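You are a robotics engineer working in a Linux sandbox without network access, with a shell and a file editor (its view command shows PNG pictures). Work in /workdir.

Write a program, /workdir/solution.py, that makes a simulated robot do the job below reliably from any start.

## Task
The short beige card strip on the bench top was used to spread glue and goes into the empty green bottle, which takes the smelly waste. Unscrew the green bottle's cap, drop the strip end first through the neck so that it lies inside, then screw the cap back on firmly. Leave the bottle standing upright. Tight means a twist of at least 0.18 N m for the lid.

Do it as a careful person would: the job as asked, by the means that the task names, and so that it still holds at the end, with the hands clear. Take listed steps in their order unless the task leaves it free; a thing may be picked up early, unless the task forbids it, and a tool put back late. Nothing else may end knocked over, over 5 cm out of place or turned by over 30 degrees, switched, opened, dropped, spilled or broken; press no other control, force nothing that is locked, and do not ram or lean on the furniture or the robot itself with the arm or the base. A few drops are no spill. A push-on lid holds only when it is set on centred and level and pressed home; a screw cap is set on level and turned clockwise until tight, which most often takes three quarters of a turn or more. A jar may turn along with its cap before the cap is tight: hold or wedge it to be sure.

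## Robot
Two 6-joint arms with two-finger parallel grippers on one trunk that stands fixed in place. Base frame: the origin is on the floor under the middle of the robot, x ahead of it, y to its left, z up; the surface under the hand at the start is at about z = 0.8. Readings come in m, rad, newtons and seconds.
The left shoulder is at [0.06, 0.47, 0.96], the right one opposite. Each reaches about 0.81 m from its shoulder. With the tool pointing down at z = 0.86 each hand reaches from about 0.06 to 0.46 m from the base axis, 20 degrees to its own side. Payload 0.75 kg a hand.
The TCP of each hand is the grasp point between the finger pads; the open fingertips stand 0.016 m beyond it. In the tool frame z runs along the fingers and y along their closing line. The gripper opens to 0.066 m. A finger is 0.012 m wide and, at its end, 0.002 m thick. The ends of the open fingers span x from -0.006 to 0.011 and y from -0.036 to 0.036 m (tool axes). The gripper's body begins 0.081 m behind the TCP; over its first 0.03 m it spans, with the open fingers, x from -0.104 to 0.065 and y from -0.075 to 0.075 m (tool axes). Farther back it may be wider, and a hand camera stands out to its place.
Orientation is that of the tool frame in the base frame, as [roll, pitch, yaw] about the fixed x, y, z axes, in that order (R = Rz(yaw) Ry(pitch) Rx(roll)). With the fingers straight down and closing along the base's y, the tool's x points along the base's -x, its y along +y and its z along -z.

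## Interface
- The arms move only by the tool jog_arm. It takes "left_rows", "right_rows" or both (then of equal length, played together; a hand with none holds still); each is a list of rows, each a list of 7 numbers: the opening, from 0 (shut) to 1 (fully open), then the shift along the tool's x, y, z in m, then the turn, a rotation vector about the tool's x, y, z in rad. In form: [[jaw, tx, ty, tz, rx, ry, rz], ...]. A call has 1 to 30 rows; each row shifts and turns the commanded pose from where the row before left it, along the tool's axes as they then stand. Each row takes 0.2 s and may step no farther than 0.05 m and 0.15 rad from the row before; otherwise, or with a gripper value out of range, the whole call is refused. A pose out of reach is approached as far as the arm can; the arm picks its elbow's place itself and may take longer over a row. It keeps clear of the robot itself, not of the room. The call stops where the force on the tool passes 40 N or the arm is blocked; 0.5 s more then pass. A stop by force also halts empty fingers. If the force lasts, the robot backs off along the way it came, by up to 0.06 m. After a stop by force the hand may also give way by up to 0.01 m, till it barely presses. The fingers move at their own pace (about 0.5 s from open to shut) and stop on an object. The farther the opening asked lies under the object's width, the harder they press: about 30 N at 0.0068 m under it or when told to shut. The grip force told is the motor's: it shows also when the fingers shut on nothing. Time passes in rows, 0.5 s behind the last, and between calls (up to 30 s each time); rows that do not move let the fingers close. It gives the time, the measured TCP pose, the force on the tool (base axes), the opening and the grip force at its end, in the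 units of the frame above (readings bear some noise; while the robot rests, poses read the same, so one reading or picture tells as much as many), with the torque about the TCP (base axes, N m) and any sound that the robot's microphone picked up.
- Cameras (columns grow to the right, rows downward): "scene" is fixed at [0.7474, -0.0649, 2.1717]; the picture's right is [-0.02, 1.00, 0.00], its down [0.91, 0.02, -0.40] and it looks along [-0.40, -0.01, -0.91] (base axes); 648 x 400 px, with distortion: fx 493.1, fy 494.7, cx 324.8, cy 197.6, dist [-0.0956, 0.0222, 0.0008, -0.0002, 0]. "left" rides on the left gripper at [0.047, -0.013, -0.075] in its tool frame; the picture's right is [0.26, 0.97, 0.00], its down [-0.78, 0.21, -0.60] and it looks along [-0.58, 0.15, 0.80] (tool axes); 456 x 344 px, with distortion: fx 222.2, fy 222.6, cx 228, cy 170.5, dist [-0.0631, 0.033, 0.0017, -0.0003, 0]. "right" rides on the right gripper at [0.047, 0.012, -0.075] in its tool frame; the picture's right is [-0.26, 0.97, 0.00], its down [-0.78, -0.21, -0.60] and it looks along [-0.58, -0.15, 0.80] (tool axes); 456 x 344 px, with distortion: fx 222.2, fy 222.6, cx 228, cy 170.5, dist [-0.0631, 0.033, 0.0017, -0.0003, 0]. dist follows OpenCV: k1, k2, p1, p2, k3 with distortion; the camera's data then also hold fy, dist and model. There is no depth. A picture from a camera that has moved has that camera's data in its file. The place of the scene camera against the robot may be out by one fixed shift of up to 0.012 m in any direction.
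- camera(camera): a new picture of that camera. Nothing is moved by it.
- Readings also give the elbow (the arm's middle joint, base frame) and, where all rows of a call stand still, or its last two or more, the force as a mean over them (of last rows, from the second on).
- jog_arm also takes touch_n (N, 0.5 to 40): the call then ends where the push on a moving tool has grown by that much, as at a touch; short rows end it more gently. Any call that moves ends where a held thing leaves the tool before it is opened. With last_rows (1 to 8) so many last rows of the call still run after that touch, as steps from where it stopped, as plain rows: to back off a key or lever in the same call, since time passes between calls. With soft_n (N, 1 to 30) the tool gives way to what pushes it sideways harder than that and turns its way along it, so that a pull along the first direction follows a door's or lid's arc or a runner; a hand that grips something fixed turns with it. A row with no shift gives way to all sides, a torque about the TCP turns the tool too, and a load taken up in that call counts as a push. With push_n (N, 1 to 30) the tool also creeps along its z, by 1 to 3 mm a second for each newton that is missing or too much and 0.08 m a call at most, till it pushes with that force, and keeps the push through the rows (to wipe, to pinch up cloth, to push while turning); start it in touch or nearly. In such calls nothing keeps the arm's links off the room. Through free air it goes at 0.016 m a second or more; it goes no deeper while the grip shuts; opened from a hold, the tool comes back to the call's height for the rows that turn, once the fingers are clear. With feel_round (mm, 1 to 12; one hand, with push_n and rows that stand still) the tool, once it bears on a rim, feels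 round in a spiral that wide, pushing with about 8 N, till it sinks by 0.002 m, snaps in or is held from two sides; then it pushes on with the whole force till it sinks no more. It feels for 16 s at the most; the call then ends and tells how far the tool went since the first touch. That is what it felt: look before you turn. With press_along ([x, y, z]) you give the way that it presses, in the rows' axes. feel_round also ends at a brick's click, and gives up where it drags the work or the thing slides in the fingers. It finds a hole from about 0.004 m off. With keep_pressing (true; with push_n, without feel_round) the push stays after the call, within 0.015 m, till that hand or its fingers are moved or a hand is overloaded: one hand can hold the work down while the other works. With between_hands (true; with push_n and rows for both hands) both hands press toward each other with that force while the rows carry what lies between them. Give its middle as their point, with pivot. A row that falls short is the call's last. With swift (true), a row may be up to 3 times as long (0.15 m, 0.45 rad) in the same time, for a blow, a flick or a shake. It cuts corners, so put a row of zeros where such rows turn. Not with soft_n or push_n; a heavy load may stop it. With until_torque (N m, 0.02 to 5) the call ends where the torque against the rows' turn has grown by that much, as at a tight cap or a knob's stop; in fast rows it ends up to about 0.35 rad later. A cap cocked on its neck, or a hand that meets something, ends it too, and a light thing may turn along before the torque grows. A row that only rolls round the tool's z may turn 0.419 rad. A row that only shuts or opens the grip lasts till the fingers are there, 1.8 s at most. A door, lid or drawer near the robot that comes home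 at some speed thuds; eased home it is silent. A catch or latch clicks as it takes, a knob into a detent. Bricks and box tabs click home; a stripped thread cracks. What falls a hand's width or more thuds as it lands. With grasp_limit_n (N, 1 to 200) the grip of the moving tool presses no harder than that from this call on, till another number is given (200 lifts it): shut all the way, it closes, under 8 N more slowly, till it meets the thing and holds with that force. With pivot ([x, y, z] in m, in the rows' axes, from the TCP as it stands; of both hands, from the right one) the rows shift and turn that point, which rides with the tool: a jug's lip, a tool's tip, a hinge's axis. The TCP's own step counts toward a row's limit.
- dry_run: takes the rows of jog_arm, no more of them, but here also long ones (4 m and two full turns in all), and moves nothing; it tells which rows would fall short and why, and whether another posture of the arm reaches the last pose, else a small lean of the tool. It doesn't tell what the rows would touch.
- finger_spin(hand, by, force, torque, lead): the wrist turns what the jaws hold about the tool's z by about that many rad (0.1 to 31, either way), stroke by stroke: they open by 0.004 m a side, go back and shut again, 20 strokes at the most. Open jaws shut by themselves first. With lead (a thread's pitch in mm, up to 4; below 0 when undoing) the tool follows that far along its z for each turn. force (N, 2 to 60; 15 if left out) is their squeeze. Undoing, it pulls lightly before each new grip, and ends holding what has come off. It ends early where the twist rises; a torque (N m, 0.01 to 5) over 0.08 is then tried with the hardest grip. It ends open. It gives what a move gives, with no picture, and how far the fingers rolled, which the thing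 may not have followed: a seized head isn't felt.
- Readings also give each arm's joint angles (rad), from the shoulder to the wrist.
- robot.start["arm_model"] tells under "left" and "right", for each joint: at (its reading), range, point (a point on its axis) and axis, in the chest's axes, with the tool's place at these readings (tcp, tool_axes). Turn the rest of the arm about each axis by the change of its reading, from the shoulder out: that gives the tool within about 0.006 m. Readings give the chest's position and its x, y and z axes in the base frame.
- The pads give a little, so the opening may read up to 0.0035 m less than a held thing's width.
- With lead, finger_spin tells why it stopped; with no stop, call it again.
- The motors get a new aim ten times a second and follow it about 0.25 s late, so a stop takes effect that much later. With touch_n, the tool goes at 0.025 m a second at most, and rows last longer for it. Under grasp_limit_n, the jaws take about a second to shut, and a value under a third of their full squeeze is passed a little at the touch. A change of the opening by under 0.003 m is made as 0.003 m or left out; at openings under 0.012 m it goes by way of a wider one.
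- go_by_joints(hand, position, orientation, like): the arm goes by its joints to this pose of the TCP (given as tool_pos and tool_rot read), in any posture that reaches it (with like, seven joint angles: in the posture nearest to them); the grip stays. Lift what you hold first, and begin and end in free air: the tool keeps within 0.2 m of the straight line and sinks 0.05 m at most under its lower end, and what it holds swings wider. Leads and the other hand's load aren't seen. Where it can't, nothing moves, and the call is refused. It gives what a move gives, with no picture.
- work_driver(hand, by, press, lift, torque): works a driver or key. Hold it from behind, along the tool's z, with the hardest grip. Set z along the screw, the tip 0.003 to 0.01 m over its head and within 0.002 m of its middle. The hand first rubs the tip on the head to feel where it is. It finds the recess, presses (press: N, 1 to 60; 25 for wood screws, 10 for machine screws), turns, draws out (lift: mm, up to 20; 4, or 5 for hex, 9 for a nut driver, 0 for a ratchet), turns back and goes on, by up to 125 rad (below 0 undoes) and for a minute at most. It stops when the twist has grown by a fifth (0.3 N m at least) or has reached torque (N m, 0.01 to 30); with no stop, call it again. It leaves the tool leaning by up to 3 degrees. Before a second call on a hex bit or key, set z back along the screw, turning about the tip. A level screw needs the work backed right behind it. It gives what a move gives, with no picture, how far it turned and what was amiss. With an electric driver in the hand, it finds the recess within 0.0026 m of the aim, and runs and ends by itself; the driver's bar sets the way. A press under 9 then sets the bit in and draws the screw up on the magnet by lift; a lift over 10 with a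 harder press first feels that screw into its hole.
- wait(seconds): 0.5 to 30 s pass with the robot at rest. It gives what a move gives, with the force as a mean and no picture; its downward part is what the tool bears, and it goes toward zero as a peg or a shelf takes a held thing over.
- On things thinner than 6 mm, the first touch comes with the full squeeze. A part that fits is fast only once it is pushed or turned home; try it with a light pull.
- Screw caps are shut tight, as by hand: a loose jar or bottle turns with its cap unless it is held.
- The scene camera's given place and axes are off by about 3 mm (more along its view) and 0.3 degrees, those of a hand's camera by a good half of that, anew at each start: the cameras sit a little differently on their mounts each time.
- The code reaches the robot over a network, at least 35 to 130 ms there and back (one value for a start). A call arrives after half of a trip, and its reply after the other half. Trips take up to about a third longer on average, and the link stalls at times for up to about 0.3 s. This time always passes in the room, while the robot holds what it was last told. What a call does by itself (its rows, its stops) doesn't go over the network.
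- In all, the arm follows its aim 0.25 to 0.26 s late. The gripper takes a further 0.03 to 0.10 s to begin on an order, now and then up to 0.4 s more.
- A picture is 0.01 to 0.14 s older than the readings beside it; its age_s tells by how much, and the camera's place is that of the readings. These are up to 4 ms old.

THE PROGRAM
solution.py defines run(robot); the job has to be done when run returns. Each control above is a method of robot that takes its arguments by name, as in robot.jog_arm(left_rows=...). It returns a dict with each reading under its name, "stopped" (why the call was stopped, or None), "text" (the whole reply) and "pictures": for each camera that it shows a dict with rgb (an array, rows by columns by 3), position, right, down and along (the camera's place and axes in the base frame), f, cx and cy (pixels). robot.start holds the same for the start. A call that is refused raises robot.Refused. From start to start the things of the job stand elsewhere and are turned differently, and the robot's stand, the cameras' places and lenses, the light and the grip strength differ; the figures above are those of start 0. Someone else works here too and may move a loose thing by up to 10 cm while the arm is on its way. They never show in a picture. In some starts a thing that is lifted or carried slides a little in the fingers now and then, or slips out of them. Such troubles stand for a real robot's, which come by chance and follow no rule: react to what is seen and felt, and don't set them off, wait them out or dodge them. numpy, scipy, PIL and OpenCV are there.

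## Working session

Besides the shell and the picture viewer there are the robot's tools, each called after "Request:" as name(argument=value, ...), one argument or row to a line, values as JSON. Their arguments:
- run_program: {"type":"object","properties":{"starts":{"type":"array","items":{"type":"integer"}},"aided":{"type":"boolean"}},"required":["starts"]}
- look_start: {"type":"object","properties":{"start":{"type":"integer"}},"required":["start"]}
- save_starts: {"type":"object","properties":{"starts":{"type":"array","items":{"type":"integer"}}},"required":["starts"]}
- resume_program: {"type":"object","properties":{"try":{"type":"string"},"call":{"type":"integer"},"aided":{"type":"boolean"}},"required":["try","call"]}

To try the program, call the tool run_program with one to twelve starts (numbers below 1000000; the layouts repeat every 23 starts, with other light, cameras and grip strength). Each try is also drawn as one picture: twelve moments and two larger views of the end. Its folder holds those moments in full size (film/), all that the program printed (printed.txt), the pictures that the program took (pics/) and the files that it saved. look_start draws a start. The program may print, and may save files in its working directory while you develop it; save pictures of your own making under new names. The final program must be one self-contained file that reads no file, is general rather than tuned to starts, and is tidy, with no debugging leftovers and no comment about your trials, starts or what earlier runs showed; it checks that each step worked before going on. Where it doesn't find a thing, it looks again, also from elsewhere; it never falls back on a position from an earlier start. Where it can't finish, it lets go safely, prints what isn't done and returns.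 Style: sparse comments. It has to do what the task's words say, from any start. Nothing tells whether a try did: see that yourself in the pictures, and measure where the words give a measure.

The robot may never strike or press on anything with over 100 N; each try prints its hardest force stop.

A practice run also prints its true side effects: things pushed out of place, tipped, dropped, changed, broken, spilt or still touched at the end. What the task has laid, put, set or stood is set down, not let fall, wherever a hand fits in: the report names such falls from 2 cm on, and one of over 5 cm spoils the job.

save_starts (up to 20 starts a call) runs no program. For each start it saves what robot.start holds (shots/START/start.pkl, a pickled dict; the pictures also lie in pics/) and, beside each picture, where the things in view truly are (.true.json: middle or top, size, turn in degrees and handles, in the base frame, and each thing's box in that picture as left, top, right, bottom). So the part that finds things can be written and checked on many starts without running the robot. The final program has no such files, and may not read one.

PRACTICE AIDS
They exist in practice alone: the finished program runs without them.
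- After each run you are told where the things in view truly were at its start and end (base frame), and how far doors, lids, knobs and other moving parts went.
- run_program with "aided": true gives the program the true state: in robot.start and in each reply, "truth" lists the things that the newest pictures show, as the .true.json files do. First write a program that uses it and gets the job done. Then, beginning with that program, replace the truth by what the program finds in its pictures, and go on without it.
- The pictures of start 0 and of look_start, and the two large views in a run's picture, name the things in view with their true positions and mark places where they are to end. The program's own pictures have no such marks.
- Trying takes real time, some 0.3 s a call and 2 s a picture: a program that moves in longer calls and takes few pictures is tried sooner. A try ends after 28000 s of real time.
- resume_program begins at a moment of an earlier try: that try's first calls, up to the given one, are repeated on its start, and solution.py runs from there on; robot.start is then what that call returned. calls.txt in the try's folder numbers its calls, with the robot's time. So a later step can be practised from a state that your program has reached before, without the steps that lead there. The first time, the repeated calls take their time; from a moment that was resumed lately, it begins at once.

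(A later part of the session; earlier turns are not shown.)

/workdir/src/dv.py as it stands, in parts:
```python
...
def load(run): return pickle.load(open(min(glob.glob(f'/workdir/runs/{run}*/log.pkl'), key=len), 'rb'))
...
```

Request:
resume_program(
  try="065_start720020",
  call=91,
)

```text
start 720020: the program ran to its end; ended at 170 s after 2 calls; force stops 1, the hardest at 40 N; side effects: thinner bottle was pushed out of place; shank strip is still touched; picture: runs/066_start720020/film.png
truly, at the start (base frame, m): thinner bottle middle [0.388, 0.281, 0.901], turned -70.0 degrees; card strip middle [0.359, 0.108, 0.801], turned 101.0 degrees; lid middle [0.388, 0.281, 0.998], turned -70.0 degrees; lasting margin middle [0.571, -0.348, 0.9], its own corners [[0.64, -0.32, 0.887], [0.522, -0.319, 0.914], [0.522, -0.372, 0.914], [0.64, -0.387, 0.887]], 44% lying open
truly, at the end (base frame, m): thinner bottle middle [0.439, 0.159, 0.901], turned -77.0 degrees; card strip middle [0.364, 0.105, 0.898], turned 98.0 degrees; lid middle [0.362, 0.359, 0.808], turned 104.0 degrees; bound insole middle [0.65, 0.101, 0.807], turned 2.0 degrees; bound insole middle [0.65, 0.101, 0.802], turned 0.0 degrees; shoe on its last middle [0.64, -0.051, 0.853], turned -180.0 degrees; bench stove knob middle [0.55, 0.358, 0.858], turned to 0.0 degrees (shut 0.0, open 150.0); lasting margin middle [0.571, -0.202, 0.901], its own corners [[0.64, -0.163, 0.887], [0.522, -0.178, 0.915], [0.522, -0.231, 0.916], [0.64, -0.23, 0.887]], 49% lying open; shoe on its last middle [0.64, -0.201, 0.853], turned -180.0 degrees; bench gas stove middle [0.734, 0.34, 0.867], turned -90.0 degrees
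truly, parts that move: bench stove knob turns from 0 (shut) to 150 (open) degrees: 0 at the start, 0 to 0 on the way, 0 at the end
time: 169.6
left_tool_pos: [0.2801, 0.4459, 1.1352]
left_tool_rot: [-3.08, 0.009, -3.129]
left_wrist_force: [0.7, 0.2, 2.8]
left_torque: [0.03, 0.37, -0.02]
left_finger_gap: 0.066
left_gripper_force: 0.1
left_joint angles: [0.054, -0.431, 0.0, 1.742, 0.063, 1.819, 0.082]
left_elbow: [-0.011, 0.4742, 1.257]
right_tool_pos: [0.3607, 0.0985, 0.9152]
right_tool_rot: [-2.997, 0.34, -1.39]
right_wrist_force: [-17.3, -30.3, -4.9]
right_torque: [0.18, -0.21, 0.03]
right_finger_gap: 0.0175
right_gripper_force: 6.3
right_joint angles: [1.052, 0.915, 0.0, 0.639, 0.108, 1.236, -0.693]
right_elbow: [0.1958, -0.232, 1.096]
right joints allow a turn about the tool's z of: [3.665, -2.269]
chest position: [-0.0001, 0.0, 0.9598]
chest axes: [[1.0, 0.0, 0.0], [0.0, 1.0, 0.0], [0.0, 0.0, 1.0]]
stops so far: 1, the hardest at 40 N
stopped in row 3 (right hand): the force on the tool passed its limit at 40 N (the readings are from after the stop); the commanded pose is now the measured one
```

Request:
resume_program(
  try="065_start720020",
  call=90,
)

```text
start 720020: the program ran to its end; ended at 168 s after 2 calls; force stops 0; side effects: thinner bottle was pushed out of place; shank strip is still touched; shank strip does not stay where it was left; picture: runs/067_start720020/film.png
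truly, at the start (base frame, m): thinner bottle middle [0.388, 0.281, 0.901], turned -70.0 degrees; card strip middle [0.359, 0.108, 0.801], turned 101.0 degrees; lid middle [0.388, 0.281, 0.998], turned -70.0 degrees; lasting margin middle [0.571, -0.348, 0.9], its own corners [[0.64, -0.32, 0.887], [0.522, -0.319, 0.914], [0.522, -0.372, 0.914], [0.64, -0.387, 0.887]], 44% lying open
truly, at the end (base frame, m): thinner bottle middle [0.439, 0.159, 0.901], turned -77.0 degrees; card strip middle [0.361, 0.109, 0.9], turned 93.0 degrees; lid middle [0.362, 0.359, 0.808], turned 104.0 degrees; bound insole middle [0.65, 0.101, 0.807], turned 2.0 degrees; bound insole middle [0.65, 0.101, 0.802], turned 0.0 degrees; shoe on its last middle [0.64, -0.051, 0.853], turned -180.0 degrees; bench stove knob middle [0.55, 0.358, 0.858], turned to 0.0 degrees (shut 0.0, open 150.0); lasting margin middle [0.571, -0.202, 0.901], its own corners [[0.64, -0.163, 0.887], [0.522, -0.178, 0.915], [0.522, -0.231, 0.916], [0.64, -0.23, 0.887]], 49% lying open; shoe on its last middle [0.64, -0.201, 0.853], turned -180.0 degrees
truly, parts that move: bench stove knob turns from 0 (shut) to 150 (open) degrees: 0 at the start, 0 to 0 on the way, 0 at the end
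time: 168.3
left_tool_pos: [0.2801, 0.4459, 1.1352]
left_tool_rot: [-3.08, 0.009, -3.129]
left_wrist_force: [1.7, 0.6, 0.8]
left_mean force: [2.22, -0.06, 0.26]
left_torque: [0.05, -0.03, 0.04]
left_finger_gap: 0.066
left_gripper_force: 0.0
left_joint angles: [0.054, -0.431, 0.0, 1.742, 0.063, 1.819, 0.082]
left_elbow: [-0.0111, 0.4739, 1.2571]
right_tool_pos: [0.3585, 0.1017, 0.9164]
right_tool_rot: [-3.1, 0.393, -1.517]
right_wrist_force: [-17.7, -31.3, -4.3]
right_mean force: [-16.03, -28.06, -4.98]
right_torque: [0.31, -0.06, -0.03]
right_finger_gap: 0.0175
right_gripper_force: 6.1
right_joint angles: [1.035, 0.932, 0.0, 0.606, 0.188, 1.257, -0.611]
right_elbow: [0.201, -0.232, 1.091]
right joints allow a turn about the tool's z of: [3.665, -2.443]
chest position: [-0.0001, 0.0, 0.9598]
chest axes: [[1.0, 0.0, 0.0], [0.0, 1.0, 0.0], [0.0, 0.0, 1.0]]
```

```bash
cd /workdir && cp /tmp/solution_063.py solution.py && ls -d runs/06[6-9]* && ls runs/066*/pics
```

```text
runs/066_start720020
runs/067_start720020
115_scene.json
115_scene.png
116_right.json
116_right.png
```

```bash
cd /workdir && python3 - <<EOF
import cv2,numpy as np,glob
a=cv2.imread('runs/066_start720020/pics/115_scene.png'); b=cv2.imread('runs/066_start720020/pics/116_right.png')
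f=sorted(glob.glob('runs/066_start720020/film/*.png'))[-1]; c=cv2.imread(f)
H=400
cv2.imwrite('/tmp/m2.png',np.hstack([cv2.resize(i,(int(i.shape[1]*H/i.shape[0]),H)) for i in (a,b)]))
EOF
cmp solution.py /tmp/solution_063.py && echo same; sed -n 497,575p solution.py; sed -n 916,935p solution.py; sed -n 1019,1067p solution.py
```

```text
same
class Hand:
    """One arm. Its poses are the readings corrected by the joint offsets that its camera has shown."""
    UPPER, FORE, TOOL = np.array([0.0595, 0, 0.3]), 0.3, 0.1998
    LINKS = (0 * UP, UPPER, FORE * UP, 0 * UP, 0 * UP, TOOL * UP)
    SAG = np.array([0, -1.2, 0, 0, 0, 0])
    FINGER = np.array([[x, y, z] for z, xs, thick in (
        (0.016, (-0.003, 0.008), 0.003), (-0.02, (-0.009, 0.02), 0.014),
        (-0.045, (-0.014, 0.028), 0.022), (-0.06, (-0.02, 0.03), 0.03)) for x in xs
        for y in (0.05 * (0.016 - z), thick)])
    HULL = np.array([[x, side * y, z] for side in (-1, 1) for xs, ys, zs in (
        ((-0.005, 0.01), (0.023,), (0.016,)),
        ((-0.01, 0.02), (0.034,), (-0.02,)),
        ((-0.015, 0.025), (0.045,), (-0.05,)),
        ((-0.03, 0.03), (0.04, 0.075), (-0.081, -0.105)),
        ((-0.104, -0.06, 0.065), (0.025,), (-0.081, -0.13)),
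        ((-0.04, 0.04), (0.035,), (-0.16, -0.2, -0.24))) for x, y, z in product(xs, ys, zs)])
    WIDEST = 0.066

    def __init__(self, robot, side):
        self.robot, self.side = robot, side
        start, used = robot.robot.start, [0, 1, 3, 4, 5, 6]
        model = start['arm_model'][side]
        self.shoulder = np.add(start['chest position'], model['point'][1])
        self.limits = np.array(model['range'])[used].T
        self.signs = np.where((side == 'left') & np.array([1, 0, 0, 1, 0, 1], bool), -1, 1)
        self.offsets, self.shift = np.zeros(6), np.zeros(3)
        self.doubt = np.diag(np.array([0.02, 0.008, 0.008, 0.05, 0.035, 0.08, 0.008, 0.008, 0.005]) ** 2)
        self.slack, self.opening = np.zeros(6), 1.0
        self.load = self.seat = self.eye = self.way_out = None

    def read(self, name):
        return np.array(self.robot.readings[f'{self.side}_{name}'])

    def gap(self):
        return float(self.read('finger_gap'))

    def read_pose(self):
        return self.read('tool_pos'), Rotation.from_euler('xyz', self.read('tool_rot')).as_matrix()

    def chain(self, q):
        p, R, axes, pivots = self.shoulder, np.eye(3), [], []
        for angle, k, link in zip(q, (2, 1, 1, 2, 1, 2), self.LINKS):
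            axes.append(R[:, k])
            pivots.append(p)
            R = R @ turn(np.eye(3)[k] * angle)
            p = p + R @ link
        return p, R, np.c_[np.cross(axes, p - pivots), axes].T

    def joints(self):
        q = np.delete(self.read('joint angles'), 2) * self.signs
        (p, R), (near, near_axes, J) = self.read_pose(), self.chain(q)
        weight = np.repeat([1, 0.3], 3)
        J, miss = J * weight[:, None], np.r_[p - near, rotvec(R @ near_axes.T)] * weight
        return q + np.linalg.solve(J.T @ J + 1e-3 * np.eye(6), J.T @ miss)

    def pose(self):
        p, R, _ = self.chain(self.joints() + self.offsets)
        return p + self.shift, R

    def solve(self, p, R, like=(0, 0, 0, 0, 1.0, 0), margin=0.03):
        """The joint readings for a pose, nearest to the given ones, or None if it is out of reach."""
        wrist = p - self.shift - self.shoulder - self.TOOL * R[:, 2]
        span, upper = norm(wrist), norm(self.UPPER)
        if not 0.15 < span < upper + self.FORE - margin / 3:
            return None
        lean, base = np.arctan2(norm(wrist[:2]), wrist[2]), bearing(wrist)
        shoulder = lean - np.arccos((upper ** 2 + span ** 2 - self.FORE ** 2) / (2 * upper * span))
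        shoulder -= np.arctan2(self.UPPER[0], self.UPPER[2])
        if self.shoulder[1] + self.UPPER[2] * np.sin(shoulder) * np.sin(base) > LEFTMOST - margin / 2:
            return None
        fore = lean + np.arccos((self.FORE ** 2 + span ** 2 - upper ** 2) / (2 * self.FORE * span))
        M = (turn([0, 0, base]) @ turn([0, fore, 0])).T @ R
        a, b, c = np.arctan2(M[1, 2], M[0, 2]), np.arccos(np.clip(M[2, 2], -1, 1)), np.arctan2(M[2, 1], -M[2, 0])
        options = [wrap(np.r_[base, shoulder, fore - shoulder, angles] - self.offsets)
                   for angles in ((a, b, c), (a + np.pi, -b, c + np.pi))]
        options = [q for q in options if (q > self.limits[0] + margin).all() and (q < self.limits[1] - margin).all()]
        return min(options, key=lambda q: norm(q[3:5] - like[3:5]), default=None)

    def sweep(self, points, R):
    def overviews(self):
        """Views of the whole bench: the fixed camera's, then those of the hands."""
        self.clear_hands()
        view = self.robot.view('scene')
        self.bench = self.bench or Bench(view)
        yield view
        for hand in (self.left, self.right):
            for heading in -np.sign(hand.shoulder[1]) * np.array([0.3, 0.8, 1.2]):
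                self.travel(hand, on_bench(hand.shoulder) + 0.36 * toward(heading) + 0.3 * UP, tool_axes(heading))
                yield hand.look(self.bench)
            self.rest(hand)

    def find_bottle(self):
        for view in self.overviews():
            foot, cover = spot(view, CAPPED if self.capped else BODY, np.array([0.4, 0.1, BENCH]), 0.4)
            if cover > 0.7:
                self.foot = foot
                return
        raise Lost('no upright green bottle is in sight')

    def can_drop(self, hand, foot, tilt):
        slanted, over = tilt + np.sign(hand.shoulder[1]) * TOPPLE, foot + (RIM + 0.06) * UP
        leaning, upright, last = (self.drop_axes(hand, foot, *turns) for turns in ((tilt, LEAN), (tilt,), (slanted,)))
        before = over - 0.07 * unit(upright[:, 2] * LEVEL)
        poses = (before, leaning), (over, leaning), (over, upright), (over, last)
        return all(hand.solve(p - R @ TIP, R) is not None for p, R in poses)

    def pinches(self):
        """The ways to pinch the strip, as (cost, plan, points that the hand takes up)."""
        middle, axis = self.strip
        for hand, end, skew, tilt in product((self.right, self.left), (1, -1), np.linspace(-0.75, 0.75, 11),
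                                             (0.4, 0.52, 0.66, 0.8)):
            plan = Pinch(hand, end * axis, skew, tilt)
            p, R = pinch_pose(plan, middle, axis)
            points = hand.sweep((p, p + 0.025 * UP - 0.05 * R[:, 2], p + 0.08 * UP), R)
            if points is None:
                continue
            cost = (skew / 0.4) ** 2 + ((tilt - 0.5) / 0.3) ** 2 + max(1.5 - self.from_clutter(points) / 0.01, 0) ** 2
            cost += 4 * (hand is self.left) + 3 * sum(norm(rotvec(R.T @ old)) < 0.2 for old in self.tried)
            yield cost, plan, points

    def plan(self, with_strip):
        """Where the bottle is to stand for both hands to work on it, and how to pinch the strip then."""
        spots = grid(np.arange(self.bench.front + 0.06, self.bench.back - 0.04, 0.02), np.arange(-0.1, 0.3, 0.02))
        spots = np.r_[[self.foot], spots.reshape(-1, 3)]
        reach = apart(spots, self.left.shoulder), apart(spots, self.right.shoulder)
        costs = 4 * apart(spots, self.foot) + (np.clip(reach[0] - 0.46, 0, 1) / 0.035) ** 2
        costs += (np.clip(reach[1] - 0.66, 0, 1) / 0.04) ** 2 + 1.5 * (np.arange(len(spots)) > 0)
        costs += with_strip * ((spots[:, 0] - self.bench.middle) / 0.06) ** 2
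        usable = (reach[0] > 0.41) & (reach[0] < 0.505) & np.array([self.can_hold(spot) for spot in spots])
        for other in (self.cap, self.strip and self.strip[0]):
            if other is not None:
                usable[1:] &= apart(spots[1:], other) > 0.08
        spots, costs = spots[usable], costs[usable]
        options = []
        if len(spots) and not with_strip:
            options.append((costs, None))
        elif len(spots):
            drops = cache(lambda hand, tilt: np.array([self.can_drop(hand, spot, tilt) for spot in spots]))
            for cost, plan, points in self.pinches():
                cramped = (1 - from_bottle(points, spots) / 0.04).clip(0) ** 2
                options.append((np.where(drops(plan.hand, plan.tilt), costs + cost + 12 * cramped, np.inf), plan))
        costs, plan = min(options, key=lambda option: option[0].min(), default=(np.array([np.inf]), None))
        if costs.min() > 25:
            raise Setback('the things are out of reach')
        return spots[costs.argmin()], plan

    # The bottle
```

View /tmp/m2.png

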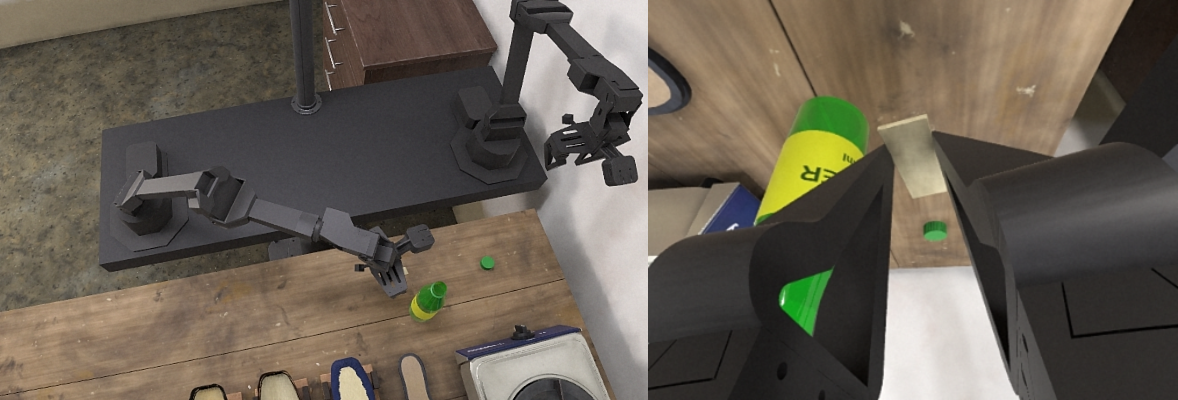

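View /workdir/runs/065_start720013/film.png

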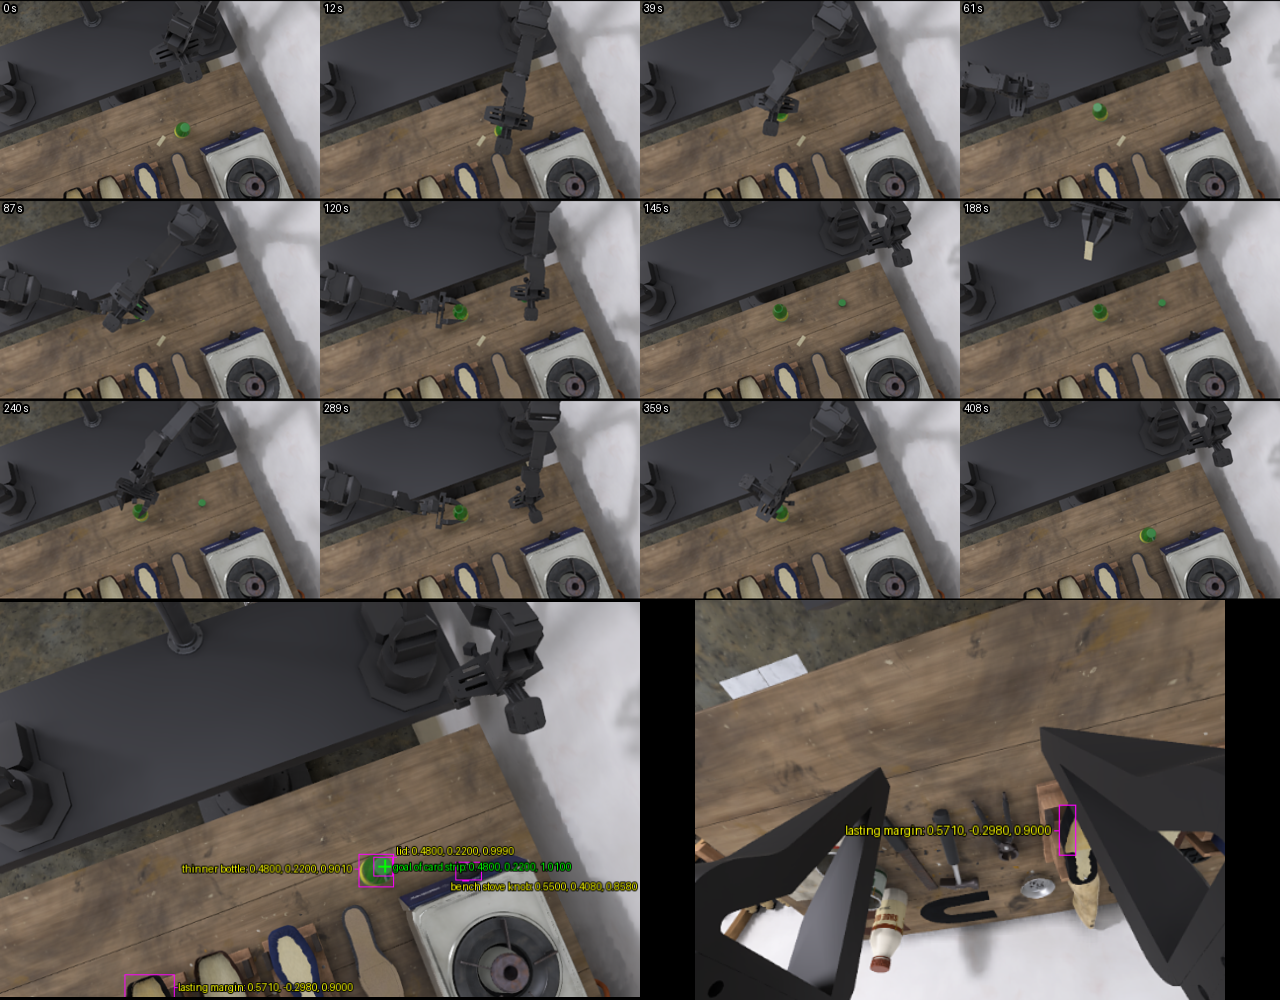

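```bash
cd /workdir && grep -n "home" solution.py; sed -n 1068,1112p solution.py; python3 - <<EOF
import glob,json,numpy as np,cv2
fs=sorted(glob.glob('/workdir/runs/065_start720013/pics/*.json'))
fs=[f for f in fs if not f.split('/')[-1].startswith('000')]
ims=[]
for f in fs[:6]+fs[-6:]:
    j=json.load(open(f)); print(f.split('/')[-1],np.round(j['position'],3),np.round(j['along'],2))
    im=cv2.resize(cv2.imread(f[:-4]+'png'),(380,287)); cv2.putText(im,f.split('/')[-1][:-5],(4,18),0,0.6,(0,255,255),2); ims.append(im)
cv2.imwrite('/tmp/m2.png',np.vstack([np.hstack(ims[i:i+4]) for i in range(0,len(ims),4)]))
EOF
```

```text
825:        self.bench = self.foot = self.home = self.strip = self.cap = None
1088:        self.home = self.foot if self.home is None else self.home
1111:        self.home = self.foot if self.home is None else self.home
1433:        self.bring(self.home)
1435:        if apart(self.foot, self.home) > 0.04:
1456:    standing = job.home is None or job.attempt(job.put_back)
    def reach_bottle(self):
        hand = self.right
        hand.grip(hand.WIDEST)
        for back, height, tilt in ((0.24, 0.24, 0.1), (0.16, 0.2, 0.5)):
            heading = hand.heading(self.foot)
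            self.travel(hand, self.foot - back * toward(heading) + height * UP, tool_axes(heading, tilt))
            self.see_bottle(hand, level=True)
        self.travel(hand, *self.side_grip(self.foot, 0.11), like=np.zeros(6))
        hand.way_out = -0.09 * toward(hand.heading(self.foot))
        for back in (0.075, 0.05, 0.027):
            self.see_bottle(hand)
            hand.settle(*self.side_grip(self.foot, back), within=0.0015)
        self.see_bottle(hand)
        hand.move(*self.side_grip(self.foot), step=0.008)

    def hold_bottle(self):
        if self.right.way_out is None:
            self.reach_bottle()
        if self.right.grip(0) < 0.05:
            raise Setback('the fingers missed the bottle')
        self.home = self.foot if self.home is None else self.home

    def over_mouth(self, roll):
        """Brings the left hand, or the cap in it, over the bottle's mouth. Gives the mouth and the hand's axes."""
        hand = self.left
        heading = hand.heading(self.foot)
        R = tool_axes(heading, 0, roll)
        self.leave(hand)
        self.travel(hand, self.foot + 0.275 * UP, tool_axes(heading))
        self.see_bottle(hand, level=True)
        self.travel(hand, self.foot + 0.26 * UP, R)
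        hand.way_out = 0.06 * UP
        mouth = self.see_bottle(hand, level=True)
        hand.settle(mouth + (0.012 * UP - R @ hand.tip() if hand.load else 0.03 * UP), R)
        return self.see_bottle(hand), R

    def grip_cap(self, roll):
        hand = self.left
        hand.grip(0.05)
        mouth, R = self.over_mouth(roll)
        hand.settle(mouth + (CAP_TOP - RIM + CAP_GRIP) * UP, R)
        if not 0.022 < hand.grip(0) < 0.037:
            raise Setback('the fingers missed the top of the bottle')
        self.home = self.foot if self.home is None else self.home

004_scene.json [0.502 0.082 1.901] [-0.2   0.08 -0.98]
005_scene.json [0.502 0.082 1.901] [-0.2   0.08 -0.98]
009_left.json [0.397 0.228 1.148] [ 0.55 -0.2  -0.81]
011_left.json [0.411 0.23  1.137] [ 0.53 -0.2  -0.83]
014_left.json [0.411 0.23  1.112] [ 0.52 -0.2  -0.83]
017_left.json [0.411 0.23  1.086] [ 0.52 -0.2  -0.83]
221_left.json [0.297 0.11  1.138] [ 0.39 -0.39 -0.83]
224_left.json [0.298 0.111 1.107] [ 0.4  -0.39 -0.83]
227_left.json [0.297 0.112 1.087] [ 0.4  -0.4  -0.83]
232_left.json [0.424 0.25  1.097] [ 0.36 -0.44 -0.82]
239_left.json [0.42  0.251 1.092] [ 0.37 -0.45 -0.81]
245_scene.json [0.502 0.082 1.901] [-0.2   0.08 -0.98]
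```

View /tmp/m2.png

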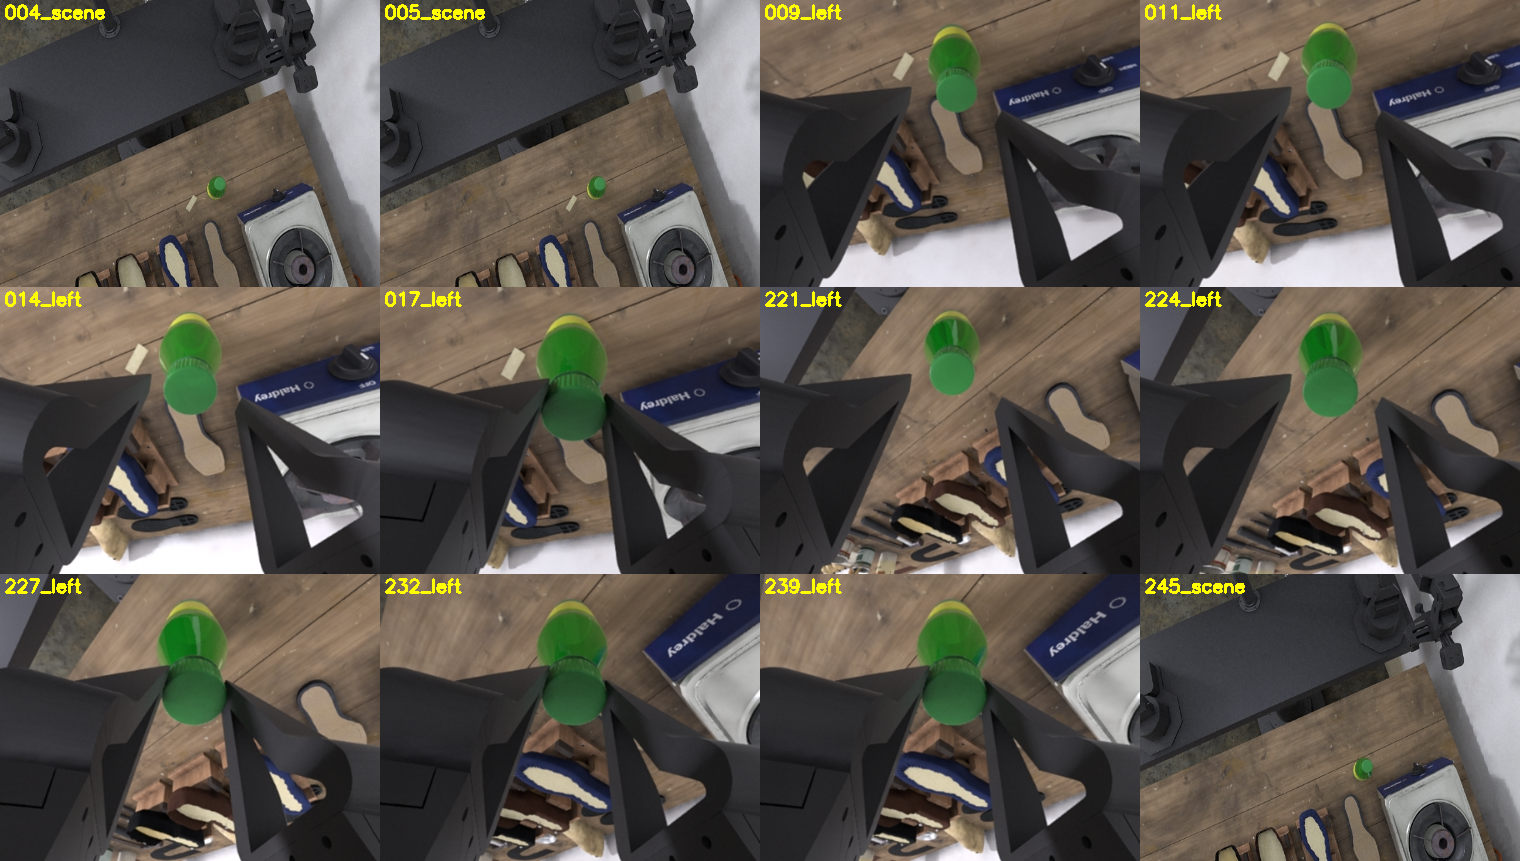

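```bash
cd /workdir && tail -22 runs/065_start720013/calls.txt | tr '\n' ';'; cat > solution.py <<'EOF'
def run(robot):
    s = robot.start
    print(s['time'], s['left_tool_pos'], s['left_tool_rot'], s['left_wrist_force'], s['left_finger_gap'], s.get('heard'))
    robot.camera(camera='scene'); robot.camera(camera='left')
EOF
```

```text
187 369.9 s jog_arm;188 371.2 s jog_arm;189 371.3 s camera;190 372.7 s jog_arm;191 374.3 s jog_arm;192 374.4 s camera;193 378.9 s jog_arm;194 380.2 s jog_arm;195 385.1 s jog_arm;196 385.2 s camera;197 388.9 s jog_arm;198 390.2 s jog_arm;199 391.4 s jog_arm;200 392.7 s jog_arm;201 393.9 s jog_arm;202 395.6 s jog_arm;203 395.7 s camera;204 400.2 s jog_arm;205 401.6 s jog_arm;206 403.9 s jog_arm;207 408.0 s jog_arm;208 408.1 s camera;
```

Request:
resume_program(
  try="065_start720013",
  call=204,
)

```text
start 720013: the program ran to its end; ended at 400 s after 2 calls; force stops 0; side effects: thinner bottle/cap is still touched; picture: runs/068_start720013/film.png
truly, at the start (base frame, m): thinner bottle middle [0.453, 0.206, 0.901], turned 93.0 degrees; card strip middle [0.459, 0.11, 0.801], turned 124.0 degrees; lid middle [0.453, 0.206, 0.998], turned 93.0 degrees; lasting margin middle [0.571, -0.298, 0.9], its own corners [[0.64, -0.27, 0.887], [0.522, -0.269, 0.914], [0.522, -0.322, 0.914], [0.64, -0.337, 0.887]], 44% lying open
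truly, at the end (base frame, m): thinner bottle middle [0.472, 0.217, 0.903], turned 94.0 degrees; lid middle [0.465, 0.215, 1.0], turned 92.0 degrees; bench stove knob middle [0.55, 0.408, 0.858], turned to 0.0 degrees (shut 0.0, open 150.0); bound insole middle [0.65, 0.151, 0.807], turned 2.0 degrees; bound insole middle [0.65, 0.151, 0.802], turned 0.0 degrees; shoe on its last middle [0.64, -0.001, 0.853], turned -180.0 degrees; bench gas stove middle [0.734, 0.39, 0.867], turned -90.0 degrees; lasting margin middle [0.571, -0.152, 0.901], its own corners [[0.64, -0.113, 0.887], [0.522, -0.128, 0.915], [0.522, -0.181, 0.916], [0.64, -0.18, 0.887]], 49% lying open; lasting margin middle [0.571, -0.298, 0.9], its own corners [[0.64, -0.27, 0.887], [0.522, -0.269, 0.914], [0.522, -0.322, 0.914], [0.64, -0.337, 0.887]], 44% lying open; shoe on its last middle [0.64, -0.151, 0.853], turned -180.0 degrees
truly, parts that move: bench stove knob turns from 0 (shut) to 150 (open) degrees: 0 at the start, 0 to 0 on the way, 0 at the end
400.2 [0.4493, 0.2136, 1.0159] [-3.107, -0.005, 2.045] [-5.0, 2.5, -3.3] 0.0657 None
```

Request:
resume_program(
  try="065_start720013",
  call=206,
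)

```text
start 720013: the program ran to its end; ended at 404 s after 2 calls; force stops 0; side effects: none; picture: runs/069_start720013/film.png
truly, at the start (base frame, m): thinner bottle middle [0.453, 0.206, 0.901], turned 93.0 degrees; card strip middle [0.459, 0.11, 0.801], turned 124.0 degrees; lid middle [0.453, 0.206, 0.998], turned 93.0 degrees; lasting margin middle [0.571, -0.298, 0.9], its own corners [[0.64, -0.27, 0.887], [0.522, -0.269, 0.914], [0.522, -0.322, 0.914], [0.64, -0.337, 0.887]], 44% lying open
truly, at the end (base frame, m): thinner bottle middle [0.478, 0.219, 0.902], turned 94.0 degrees; lid middle [0.477, 0.219, 0.999], turned 92.0 degrees; bench stove knob middle [0.55, 0.408, 0.858], turned to 0.0 degrees (shut 0.0, open 150.0); bound insole middle [0.65, 0.151, 0.807], turned 2.0 degrees; bound insole middle [0.65, 0.151, 0.802], turned 0.0 degrees; shoe on its last middle [0.64, -0.001, 0.853], turned -180.0 degrees; bench gas stove middle [0.734, 0.39, 0.867], turned -90.0 degrees; lasting margin middle [0.571, -0.298, 0.9], its own corners [[0.64, -0.27, 0.887], [0.522, -0.269, 0.914], [0.522, -0.322, 0.914], [0.64, -0.337, 0.887]], 44% lying open; lasting margin middle [0.571, -0.152, 0.901], its own corners [[0.64, -0.113, 0.887], [0.522, -0.128, 0.915], [0.522, -0.181, 0.916], [0.64, -0.18, 0.887]], 49% lying open
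truly, parts that move: bench stove knob turns from 0 (shut) to 150 (open) degrees: 0 at the start, 0 to 0 on the way, 0 at the end
403.9 [0.4514, 0.2124, 1.0711] [-3.1, -0.017, 2.044] [-18.3, 11.5, -10.9] 0.0657 None
```

```bash
cd /workdir && cp /tmp/solution_063.py solution.py && sed -n 763,778p solution.py
```

```text
    def grip(self, gap, force=200):
        self.opening = min(gap / self.WIDEST, 1.0)
        self.play([np.zeros(6)] * (4 if force > 30 else 10), grasp_limit_n=force)
        return self.gap()


TIP = np.array([0.0075, 0, 0.016])
CAP_GAP, STRIP_GAP = 0.031, 0.0175
GRIP_Z, CAP_GRIP, LIFT, CLUTTER_H = 0.095, 0.003, 0.014, 0.13
GRIP_TILT, STROKE, LEAN, SLANT, TOPPLE = 1.42, 2.8, 0.5, 0.35, 0.3
TORQUE = 0.3  # The 0.18 N m that make the cap tight, and room for the wrist's friction.
TRIES = 12
ASIDE = (0, -0.003, 0.003)
Pinch = namedtuple('Pinch', 'hand along skew tilt')
```

```bash
cd /workdir && cat > solution.py <<'EOF'
def run(robot):
    def show(tag):
        r = robot.camera(camera='scene')
        print(tag, r['time'], r['left_tool_pos'], r['left_wrist_force'], r['left_finger_gap'], r.get('heard'),
              [(t['name'][-3:], t['centre'], t['tilt']) for t in r['truth'] if t['name'] in ('thinner bottle', 'lid')])
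        r = robot.camera(camera='left')
        print('    ', [(t['name'][-3:], t['centre'], t['tilt']) for t in r['truth'] if t['name'] in ('thinner bottle', 'lid')])
    show('held')
    robot.jog_arm(left_rows=[[0.6, 0, 0, 0, 0, 0, 0]] * 2, grasp_limit_n=200)
    show('0.6')
    robot.jog_arm(left_rows=[[1, 0, 0, 0, 0, 0, 0]] * 2)
    show('1')
    robot.wait(seconds=1)
    show('wait')
EOF
```

```text
(no output)
```

Request:
resume_program(
  try="065_start720013",
  call=203,
  aided=true,
)

```text
start 720013: the program crashed; ended at 396 s after 1 calls; force stops 0; side effects: thinner bottle/cap is still touched; picture: runs/070_start720013/film.png
truly, at the start (base frame, m): thinner bottle middle [0.453, 0.206, 0.901], turned 93.0 degrees; card strip middle [0.459, 0.11, 0.801], turned 124.0 degrees; lid middle [0.453, 0.206, 0.998], turned 93.0 degrees; lasting margin middle [0.571, -0.298, 0.9], its own corners [[0.64, -0.27, 0.887], [0.522, -0.269, 0.914], [0.522, -0.322, 0.914], [0.64, -0.337, 0.887]], 44% lying open
truly, at the end (base frame, m): thinner bottle middle [0.45, 0.206, 0.907], turned 94.0 degrees; lid middle [0.449, 0.207, 1.004], turned 92.0 degrees; bench stove knob middle [0.55, 0.408, 0.858], turned to 0.0 degrees (shut 0.0, open 150.0); bound insole middle [0.65, 0.151, 0.807], turned 2.0 degrees; bound insole middle [0.65, 0.151, 0.802], turned 0.0 degrees; shoe on its last middle [0.64, -0.001, 0.853], turned -180.0 degrees; bench gas stove middle [0.734, 0.39, 0.867], turned -90.0 degrees; lasting margin middle [0.571, -0.152, 0.901], its own corners [[0.64, -0.113, 0.887], [0.522, -0.128, 0.915], [0.522, -0.181, 0.916], [0.64, -0.18, 0.887]], 49% lying open; lasting margin middle [0.571, -0.298, 0.9], its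 own corners [[0.64, -0.27, 0.887], [0.522, -0.269, 0.914], [0.522, -0.322, 0.914], [0.64, -0.337, 0.887]], 44% lying open; shoe on its last middle [0.64, -0.151, 0.853], turned -180.0 degrees
truly, parts that move: bench stove knob turns from 0 (shut) to 150 (open) degrees: 0 at the start, 0 to 0 on the way, 0 at the end
Traceback (most recent call last):
  File "solution.py", line 8, in run
    show('held')
    ~~~~^^^^^^^^
  File "solution.py", line 4, in show
    print(tag, r['time'], r['left_tool_pos'], r['left_wrist_force'], r['left_finger_gap'], r.get('heard'),
               ~^^^^^^^^
KeyError: 'time'
```

```bash
cd /workdir && cp /tmp/solution_063.py solution.py
```

```text
(no output)
```

```bash
cd /workdir && cat > solution.py <<'EOF'
import numpy as np
def run(robot):
    def show(tag, r):
        c = robot.camera(camera='left')
        print(tag, r['time'], r['left_tool_pos'], r['left_wrist_force'], r.get('left_mean force'), r['left_finger_gap'], r.get('heard'),
              [(t['centre'], t['tilt']) for t in c['truth'] if t['name'] in ('thinner bottle',)])
    show('start', robot.start)
    z = [0] * 7
    for k in range(7):
        show('down', robot.jog_arm(left_rows=[[0, 0, 0, 0.0025, 0, 0, 0], z, z]))
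    for k in range(7):
        show('up', robot.jog_arm(left_rows=[[0, 0, 0, -0.0025, 0, 0, 0], z, z]))
EOF
```

```text
(no output)
```

Request:
resume_program(
  try="065_start720013",
  call=197,
  aided=true,
)

```text
start 720013: the program ran to its end; ended at 408 s after 29 calls; force stops 0; side effects: thinner bottle/cap is still touched; picture: runs/071_start720013/film.png
truly, at the start (base frame, m): thinner bottle middle [0.453, 0.206, 0.901], turned 93.0 degrees; card strip middle [0.459, 0.11, 0.801], turned 124.0 degrees; lid middle [0.453, 0.206, 0.998], turned 93.0 degrees; lasting margin middle [0.571, -0.298, 0.9], its own corners [[0.64, -0.27, 0.887], [0.522, -0.269, 0.914], [0.522, -0.322, 0.914], [0.64, -0.337, 0.887]], 44% lying open
truly, at the end (base frame, m): thinner bottle middle [0.449, 0.208, 0.915], turned 94.0 degrees; lid middle [0.448, 0.208, 1.012], turned 92.0 degrees; bench stove knob middle [0.55, 0.408, 0.858], turned to 0.0 degrees (shut 0.0, open 150.0); bound insole middle [0.65, 0.151, 0.807], turned 2.0 degrees; bound insole middle [0.65, 0.151, 0.802], turned 0.0 degrees; shoe on its last middle [0.64, -0.001, 0.853], turned -180.0 degrees; bench gas stove middle [0.734, 0.39, 0.867], turned -90.0 degrees; lasting margin middle [0.571, -0.152, 0.901], its own corners [[0.64, -0.113, 0.887], [0.522, -0.128, 0.915], [0.522, -0.181, 0.916], [0.64, -0.18, 0.887]], 49% lying open; lasting margin middle [0.571, -0.298, 0.9], its own corners [[0.64, -0.27, 0.887], [0.522, -0.269, 0.914], [0.522, -0.322, 0.914], [0.64, -0.337, 0.887]], 44% lying open; shoe on its last middle [0.64, -0.151, 0.853], turned -180.0 degrees
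truly, parts that move: bench stove knob turns from 0 (shut) to 150 (open) degrees: 0 at the start, 0 to 0 on the way, 0 at the end
start 388.9 [0.4501, 0.2136, 1.0145] [20.3, -12.4, 5.1] [19.93, -12.09, 4.49] 0.0309 None [([0.45, 0.206, 0.906], 0)]
down 390.3 [0.4502, 0.2138, 1.013] [18.3, -11.4, 5.4] [18.54, -11.57, 4.69] 0.0309 None [([0.45, 0.206, 0.905], 0)]
down 391.7 [0.4498, 0.2139, 1.0098] [19.5, -12.1, 5.0] [18.79, -12.04, 4.1] 0.0309 None [([0.45, 0.206, 0.902], 0)]
down 393.1 [0.4497, 0.214, 1.0096] [18.8, -12.2, 5.7] [18.4, -11.56, 5.89] 0.0309 None [([0.45, 0.206, 0.902], 0)]
down 394.4 [0.4492, 0.2145, 1.0096] [17.1, -10.4, 7.4] [17.19, -10.98, 8.01] 0.0309 None [([0.45, 0.206, 0.902], 1)]
down 395.8 [0.4492, 0.2145, 1.0095] [14.9, -10.2, 8.3] [15.87, -9.98, 8.85] 0.0309 None [([0.45, 0.206, 0.902], 1)]
down 397.1 [0.4492, 0.2142, 1.0094] [14.0, -9.6, 11.0] [15.1, -9.41, 11.29] 0.0309 None [([0.45, 0.206, 0.902], 1)]
down 398.5 [0.4492, 0.214, 1.0093] [14.4, -8.9, 13.2] [13.97, -9.51, 12.43] 0.0309 None [([0.45, 0.206, 0.902], 0)]
up 399.9 [0.4491, 0.214, 1.0094] [7.1, -5.1, 4.1] [7.07, -4.62, 4.57] 0.0309 None [([0.45, 0.206, 0.902], 1)]
up 401.2 [0.4482, 0.2143, 1.0099] [-6.8, 3.5, -5.4] [-6.84, 4.55, -6.26] 0.0309 None [([0.449, 0.207, 0.902], 0)]
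up 402.6 [0.4478, 0.2145, 1.0118] [-9.9, 5.9, -7.6] [-9.2, 6.13, -7.48] 0.0309 None [([0.448, 0.207, 0.904], 0)]
up 404.0 [0.4477, 0.2145, 1.0139] [-10.4, 5.6, -7.6] [-9.02, 5.57, -7.68] 0.0309 None [([0.448, 0.208, 0.906], 0)]
up 405.4 [0.4476, 0.2146, 1.0157] [-9.3, 5.3, -8.0] [-8.99, 5.99, -7.91] 0.0309 None [([0.448, 0.208, 0.908], 0)]
up 406.7 [0.4482, 0.2143, 1.0198] [-11.6, 6.6, -7.8] [-9.76, 6.15, -7.78] 0.0309 None [([0.449, 0.207, 0.912], 0)]
up 408.1 [0.4481, 0.2142, 1.0228] [-9.6, 6.4, -8.0] [-10.09, 6.52, -7.95] 0.0309 None [([0.449, 0.208, 0.915], 0)]
```

```bash
cd /workdir && cp /tmp/solution_063.py solution.py
```

```text
(no output)
```

```bash
cd /workdir && cat > solution.py <<'EOF'
import numpy as np
def run(robot):
    def show(tag, r):
        c = robot.camera(camera='left')
        print(tag, r['time'], r['left_tool_pos'], r.get('left_mean force'), r['left_finger_gap'], r.get('heard'),
              [(t['centre'], t['tilt']) for t in c['truth'] if t['name'] in ('thinner bottle',)])
    show('start', robot.start)
    z = [0] * 7
    if robot.start['time'] < 395:
        show('up', robot.jog_arm(left_rows=[[0, 0, 0, -0.003, 0, 0, 0], z, z]))
    show('open', robot.jog_arm(left_rows=[[1, 0, 0, 0, 0, 0, 0]] * 4, grasp_limit_n=200))
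    show('wait', robot.wait(seconds=1))
    show('wait', robot.wait(seconds=2))
    show('lift', robot.jog_arm(left_rows=[[1, 0, 0, -0.01, 0, 0, 0]] * 6))
    show('wait', robot.wait(seconds=2))
EOF
```

```text
(no output)
```

Request:
resume_program(
  try="065_start720013",
  call=201,
  aided=true,
)

```text
start 720013: the program ran to its end; ended at 407 s after 13 calls; force stops 0; side effects: none; picture: runs/072_start720013/film.png
truly, at the start (base frame, m): thinner bottle middle [0.453, 0.206, 0.901], turned 93.0 degrees; card strip middle [0.459, 0.11, 0.801], turned 124.0 degrees; lid middle [0.453, 0.206, 0.998], turned 93.0 degrees; lasting margin middle [0.571, -0.298, 0.9], its own corners [[0.64, -0.27, 0.887], [0.522, -0.269, 0.914], [0.522, -0.322, 0.914], [0.64, -0.337, 0.887]], 44% lying open
truly, at the end (base frame, m): thinner bottle middle [0.472, 0.22, 0.901], turned 97.0 degrees; lid middle [0.472, 0.22, 0.999], turned 96.0 degrees; bench stove knob middle [0.55, 0.408, 0.858], turned to 0.0 degrees (shut 0.0, open 150.0); bound insole middle [0.65, 0.151, 0.807], turned 2.0 degrees; bound insole middle [0.65, 0.151, 0.802], turned 0.0 degrees; shoe on its last middle [0.64, -0.001, 0.853], turned -180.0 degrees; lasting margin middle [0.571, -0.298, 0.9], its own corners [[0.64, -0.27, 0.887], [0.522, -0.269, 0.914], [0.522, -0.322, 0.914], [0.64, -0.337, 0.887]], 44% lying open; bench gas stove middle [0.734, 0.39, 0.867], turned -90.0 degrees; lasting margin middle [0.571, -0.152, 0.901], its own corners [[0.64, -0.113, 0.887], [0.522, -0.128, 0.915], [0.522, -0.181, 0.916], [0.64, -0.18, 0.887]], 49% lying open
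truly, parts that move: bench stove knob turns from 0 (shut) to 150 (open) degrees: 0 at the start, 0 to 0 on the way, 0 at the end
start 393.9 [0.449, 0.2142, 1.0096] [17.16, -10.87, 7.55] 0.0309 None [([0.45, 0.207, 0.902], 1)]
up 395.3 [0.4489, 0.2143, 1.0098] [0.18, -0.32, -4.68] 0.0309 None [([0.45, 0.207, 0.902], 1)]
open 397.5 [0.4486, 0.2142, 1.0098] [-1.65, 0.61, -1.29] 0.0657 None [([0.466, 0.215, 0.902], 1)]
wait 399.2 [0.4487, 0.2143, 1.0099] [-3.8, 1.63, -2.43] 0.0657 None [([0.466, 0.215, 0.902], 1)]
wait 402.0 [0.4487, 0.2144, 1.01] [-3.18, 1.42, -2.08] 0.0657 None [([0.466, 0.215, 0.902], 1)]
lift 404.0 [0.4482, 0.216, 1.0813] None 0.0657 None [([0.473, 0.22, 0.902], 0)]
wait 406.8 [0.4485, 0.2159, 1.0817] [-16.37, 10.29, -10.08] 0.0657 None [([0.472, 0.22, 0.901], 0)]
```

Request:
resume_program(
  try="065_start720013",
  call=203,
  aided=true,
)

```text
start 720013: the program ran to its end; ended at 407 s after 11 calls; force stops 0; side effects: none; picture: runs/073_start720013/film.png
truly, at the start (base frame, m): thinner bottle middle [0.453, 0.206, 0.901], turned 93.0 degrees; card strip middle [0.459, 0.11, 0.801], turned 124.0 degrees; lid middle [0.453, 0.206, 0.998], turned 93.0 degrees; lasting margin middle [0.571, -0.298, 0.9], its own corners [[0.64, -0.27, 0.887], [0.522, -0.269, 0.914], [0.522, -0.322, 0.914], [0.64, -0.337, 0.887]], 44% lying open
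truly, at the end (base frame, m): thinner bottle middle [0.477, 0.218, 0.901], turned 94.0 degrees; lid middle [0.477, 0.218, 0.999], turned 92.0 degrees; bench stove knob middle [0.55, 0.408, 0.858], turned to 0.0 degrees (shut 0.0, open 150.0); bound insole middle [0.65, 0.151, 0.807], turned 2.0 degrees; bound insole middle [0.65, 0.151, 0.802], turned 0.0 degrees; shoe on its last middle [0.64, -0.001, 0.853], turned -180.0 degrees; lasting margin middle [0.571, -0.298, 0.9], its own corners [[0.64, -0.27, 0.887], [0.522, -0.269, 0.914], [0.522, -0.322, 0.914], [0.64, -0.337, 0.887]], 44% lying open; bench gas stove middle [0.734, 0.39, 0.867], turned -90.0 degrees; lasting margin middle [0.571, -0.152, 0.901], its own corners [[0.64, -0.113, 0.887], [0.522, -0.128, 0.915], [0.522, -0.181, 0.916], [0.64, -0.18, 0.887]], 49% lying open
truly, parts that move: bench stove knob turns from 0 (shut) to 150 (open) degrees: 0 at the start, 0 to 0 on the way, 0 at the end
start 395.7 [0.4492, 0.214, 1.0151] None 0.0309 None [([0.45, 0.206, 0.907], 1)]
open 397.9 [0.4492, 0.2138, 1.0151] [-2.81, 1.22, -2.16] 0.0657 None [([0.471, 0.217, 0.903], 4)]
wait 399.6 [0.4493, 0.2138, 1.0153] [-4.92, 2.37, -3.27] 0.0657 None [([0.471, 0.217, 0.903], 4)]
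wait 402.4 [0.4494, 0.2139, 1.0154] [-4.36, 2.0, -2.42] 0.0657 None [([0.471, 0.217, 0.903], 4)]
lift 404.4 [0.4484, 0.2157, 1.0855] None 0.0657 None [([0.477, 0.218, 0.902], 0)]
wait 407.1 [0.4486, 0.2156, 1.0859] [-16.72, 10.9, -10.4] 0.0657 None [([0.477, 0.218, 0.901], 0)]
```

```bash
cd /workdir && cp /tmp/solution_063.py solution.py
```

```text
(no output)
```

```bash
cd /workdir && cat > solution.py <<'EOF'
import numpy as np
def run(robot):
    def show(tag, r):
        c = robot.camera(camera='left')
        print(tag, r['time'], r['left_tool_pos'], r['left_finger_gap'], r.get('heard'),
              [(t['centre'], t['tilt']) for t in c['truth'] if t['name'] in ('thinner bottle', 'lid')])
    def go(tag, g, x=0, y=0, z=0, rz=0, n=1):
        show(tag, robot.jog_arm(left_rows=[[g, x, y, z, 0, 0, rz]] * n + [[g, 0, 0, 0, 0, 0, 0]] * 2, grasp_limit_n=200))
    go('up', 0, z=-0.003)
    go('0.55', 0.55)
    go('0.7', 0.7)
    go('1', 1)
    go('0.7', 0.7)
    go('shut', 0)
    go('0.7', 0.7)
    go('1', 1)
    for k in range(7): go('lift', 1, z=-0.003)
EOF
```

```text
(no output)
```

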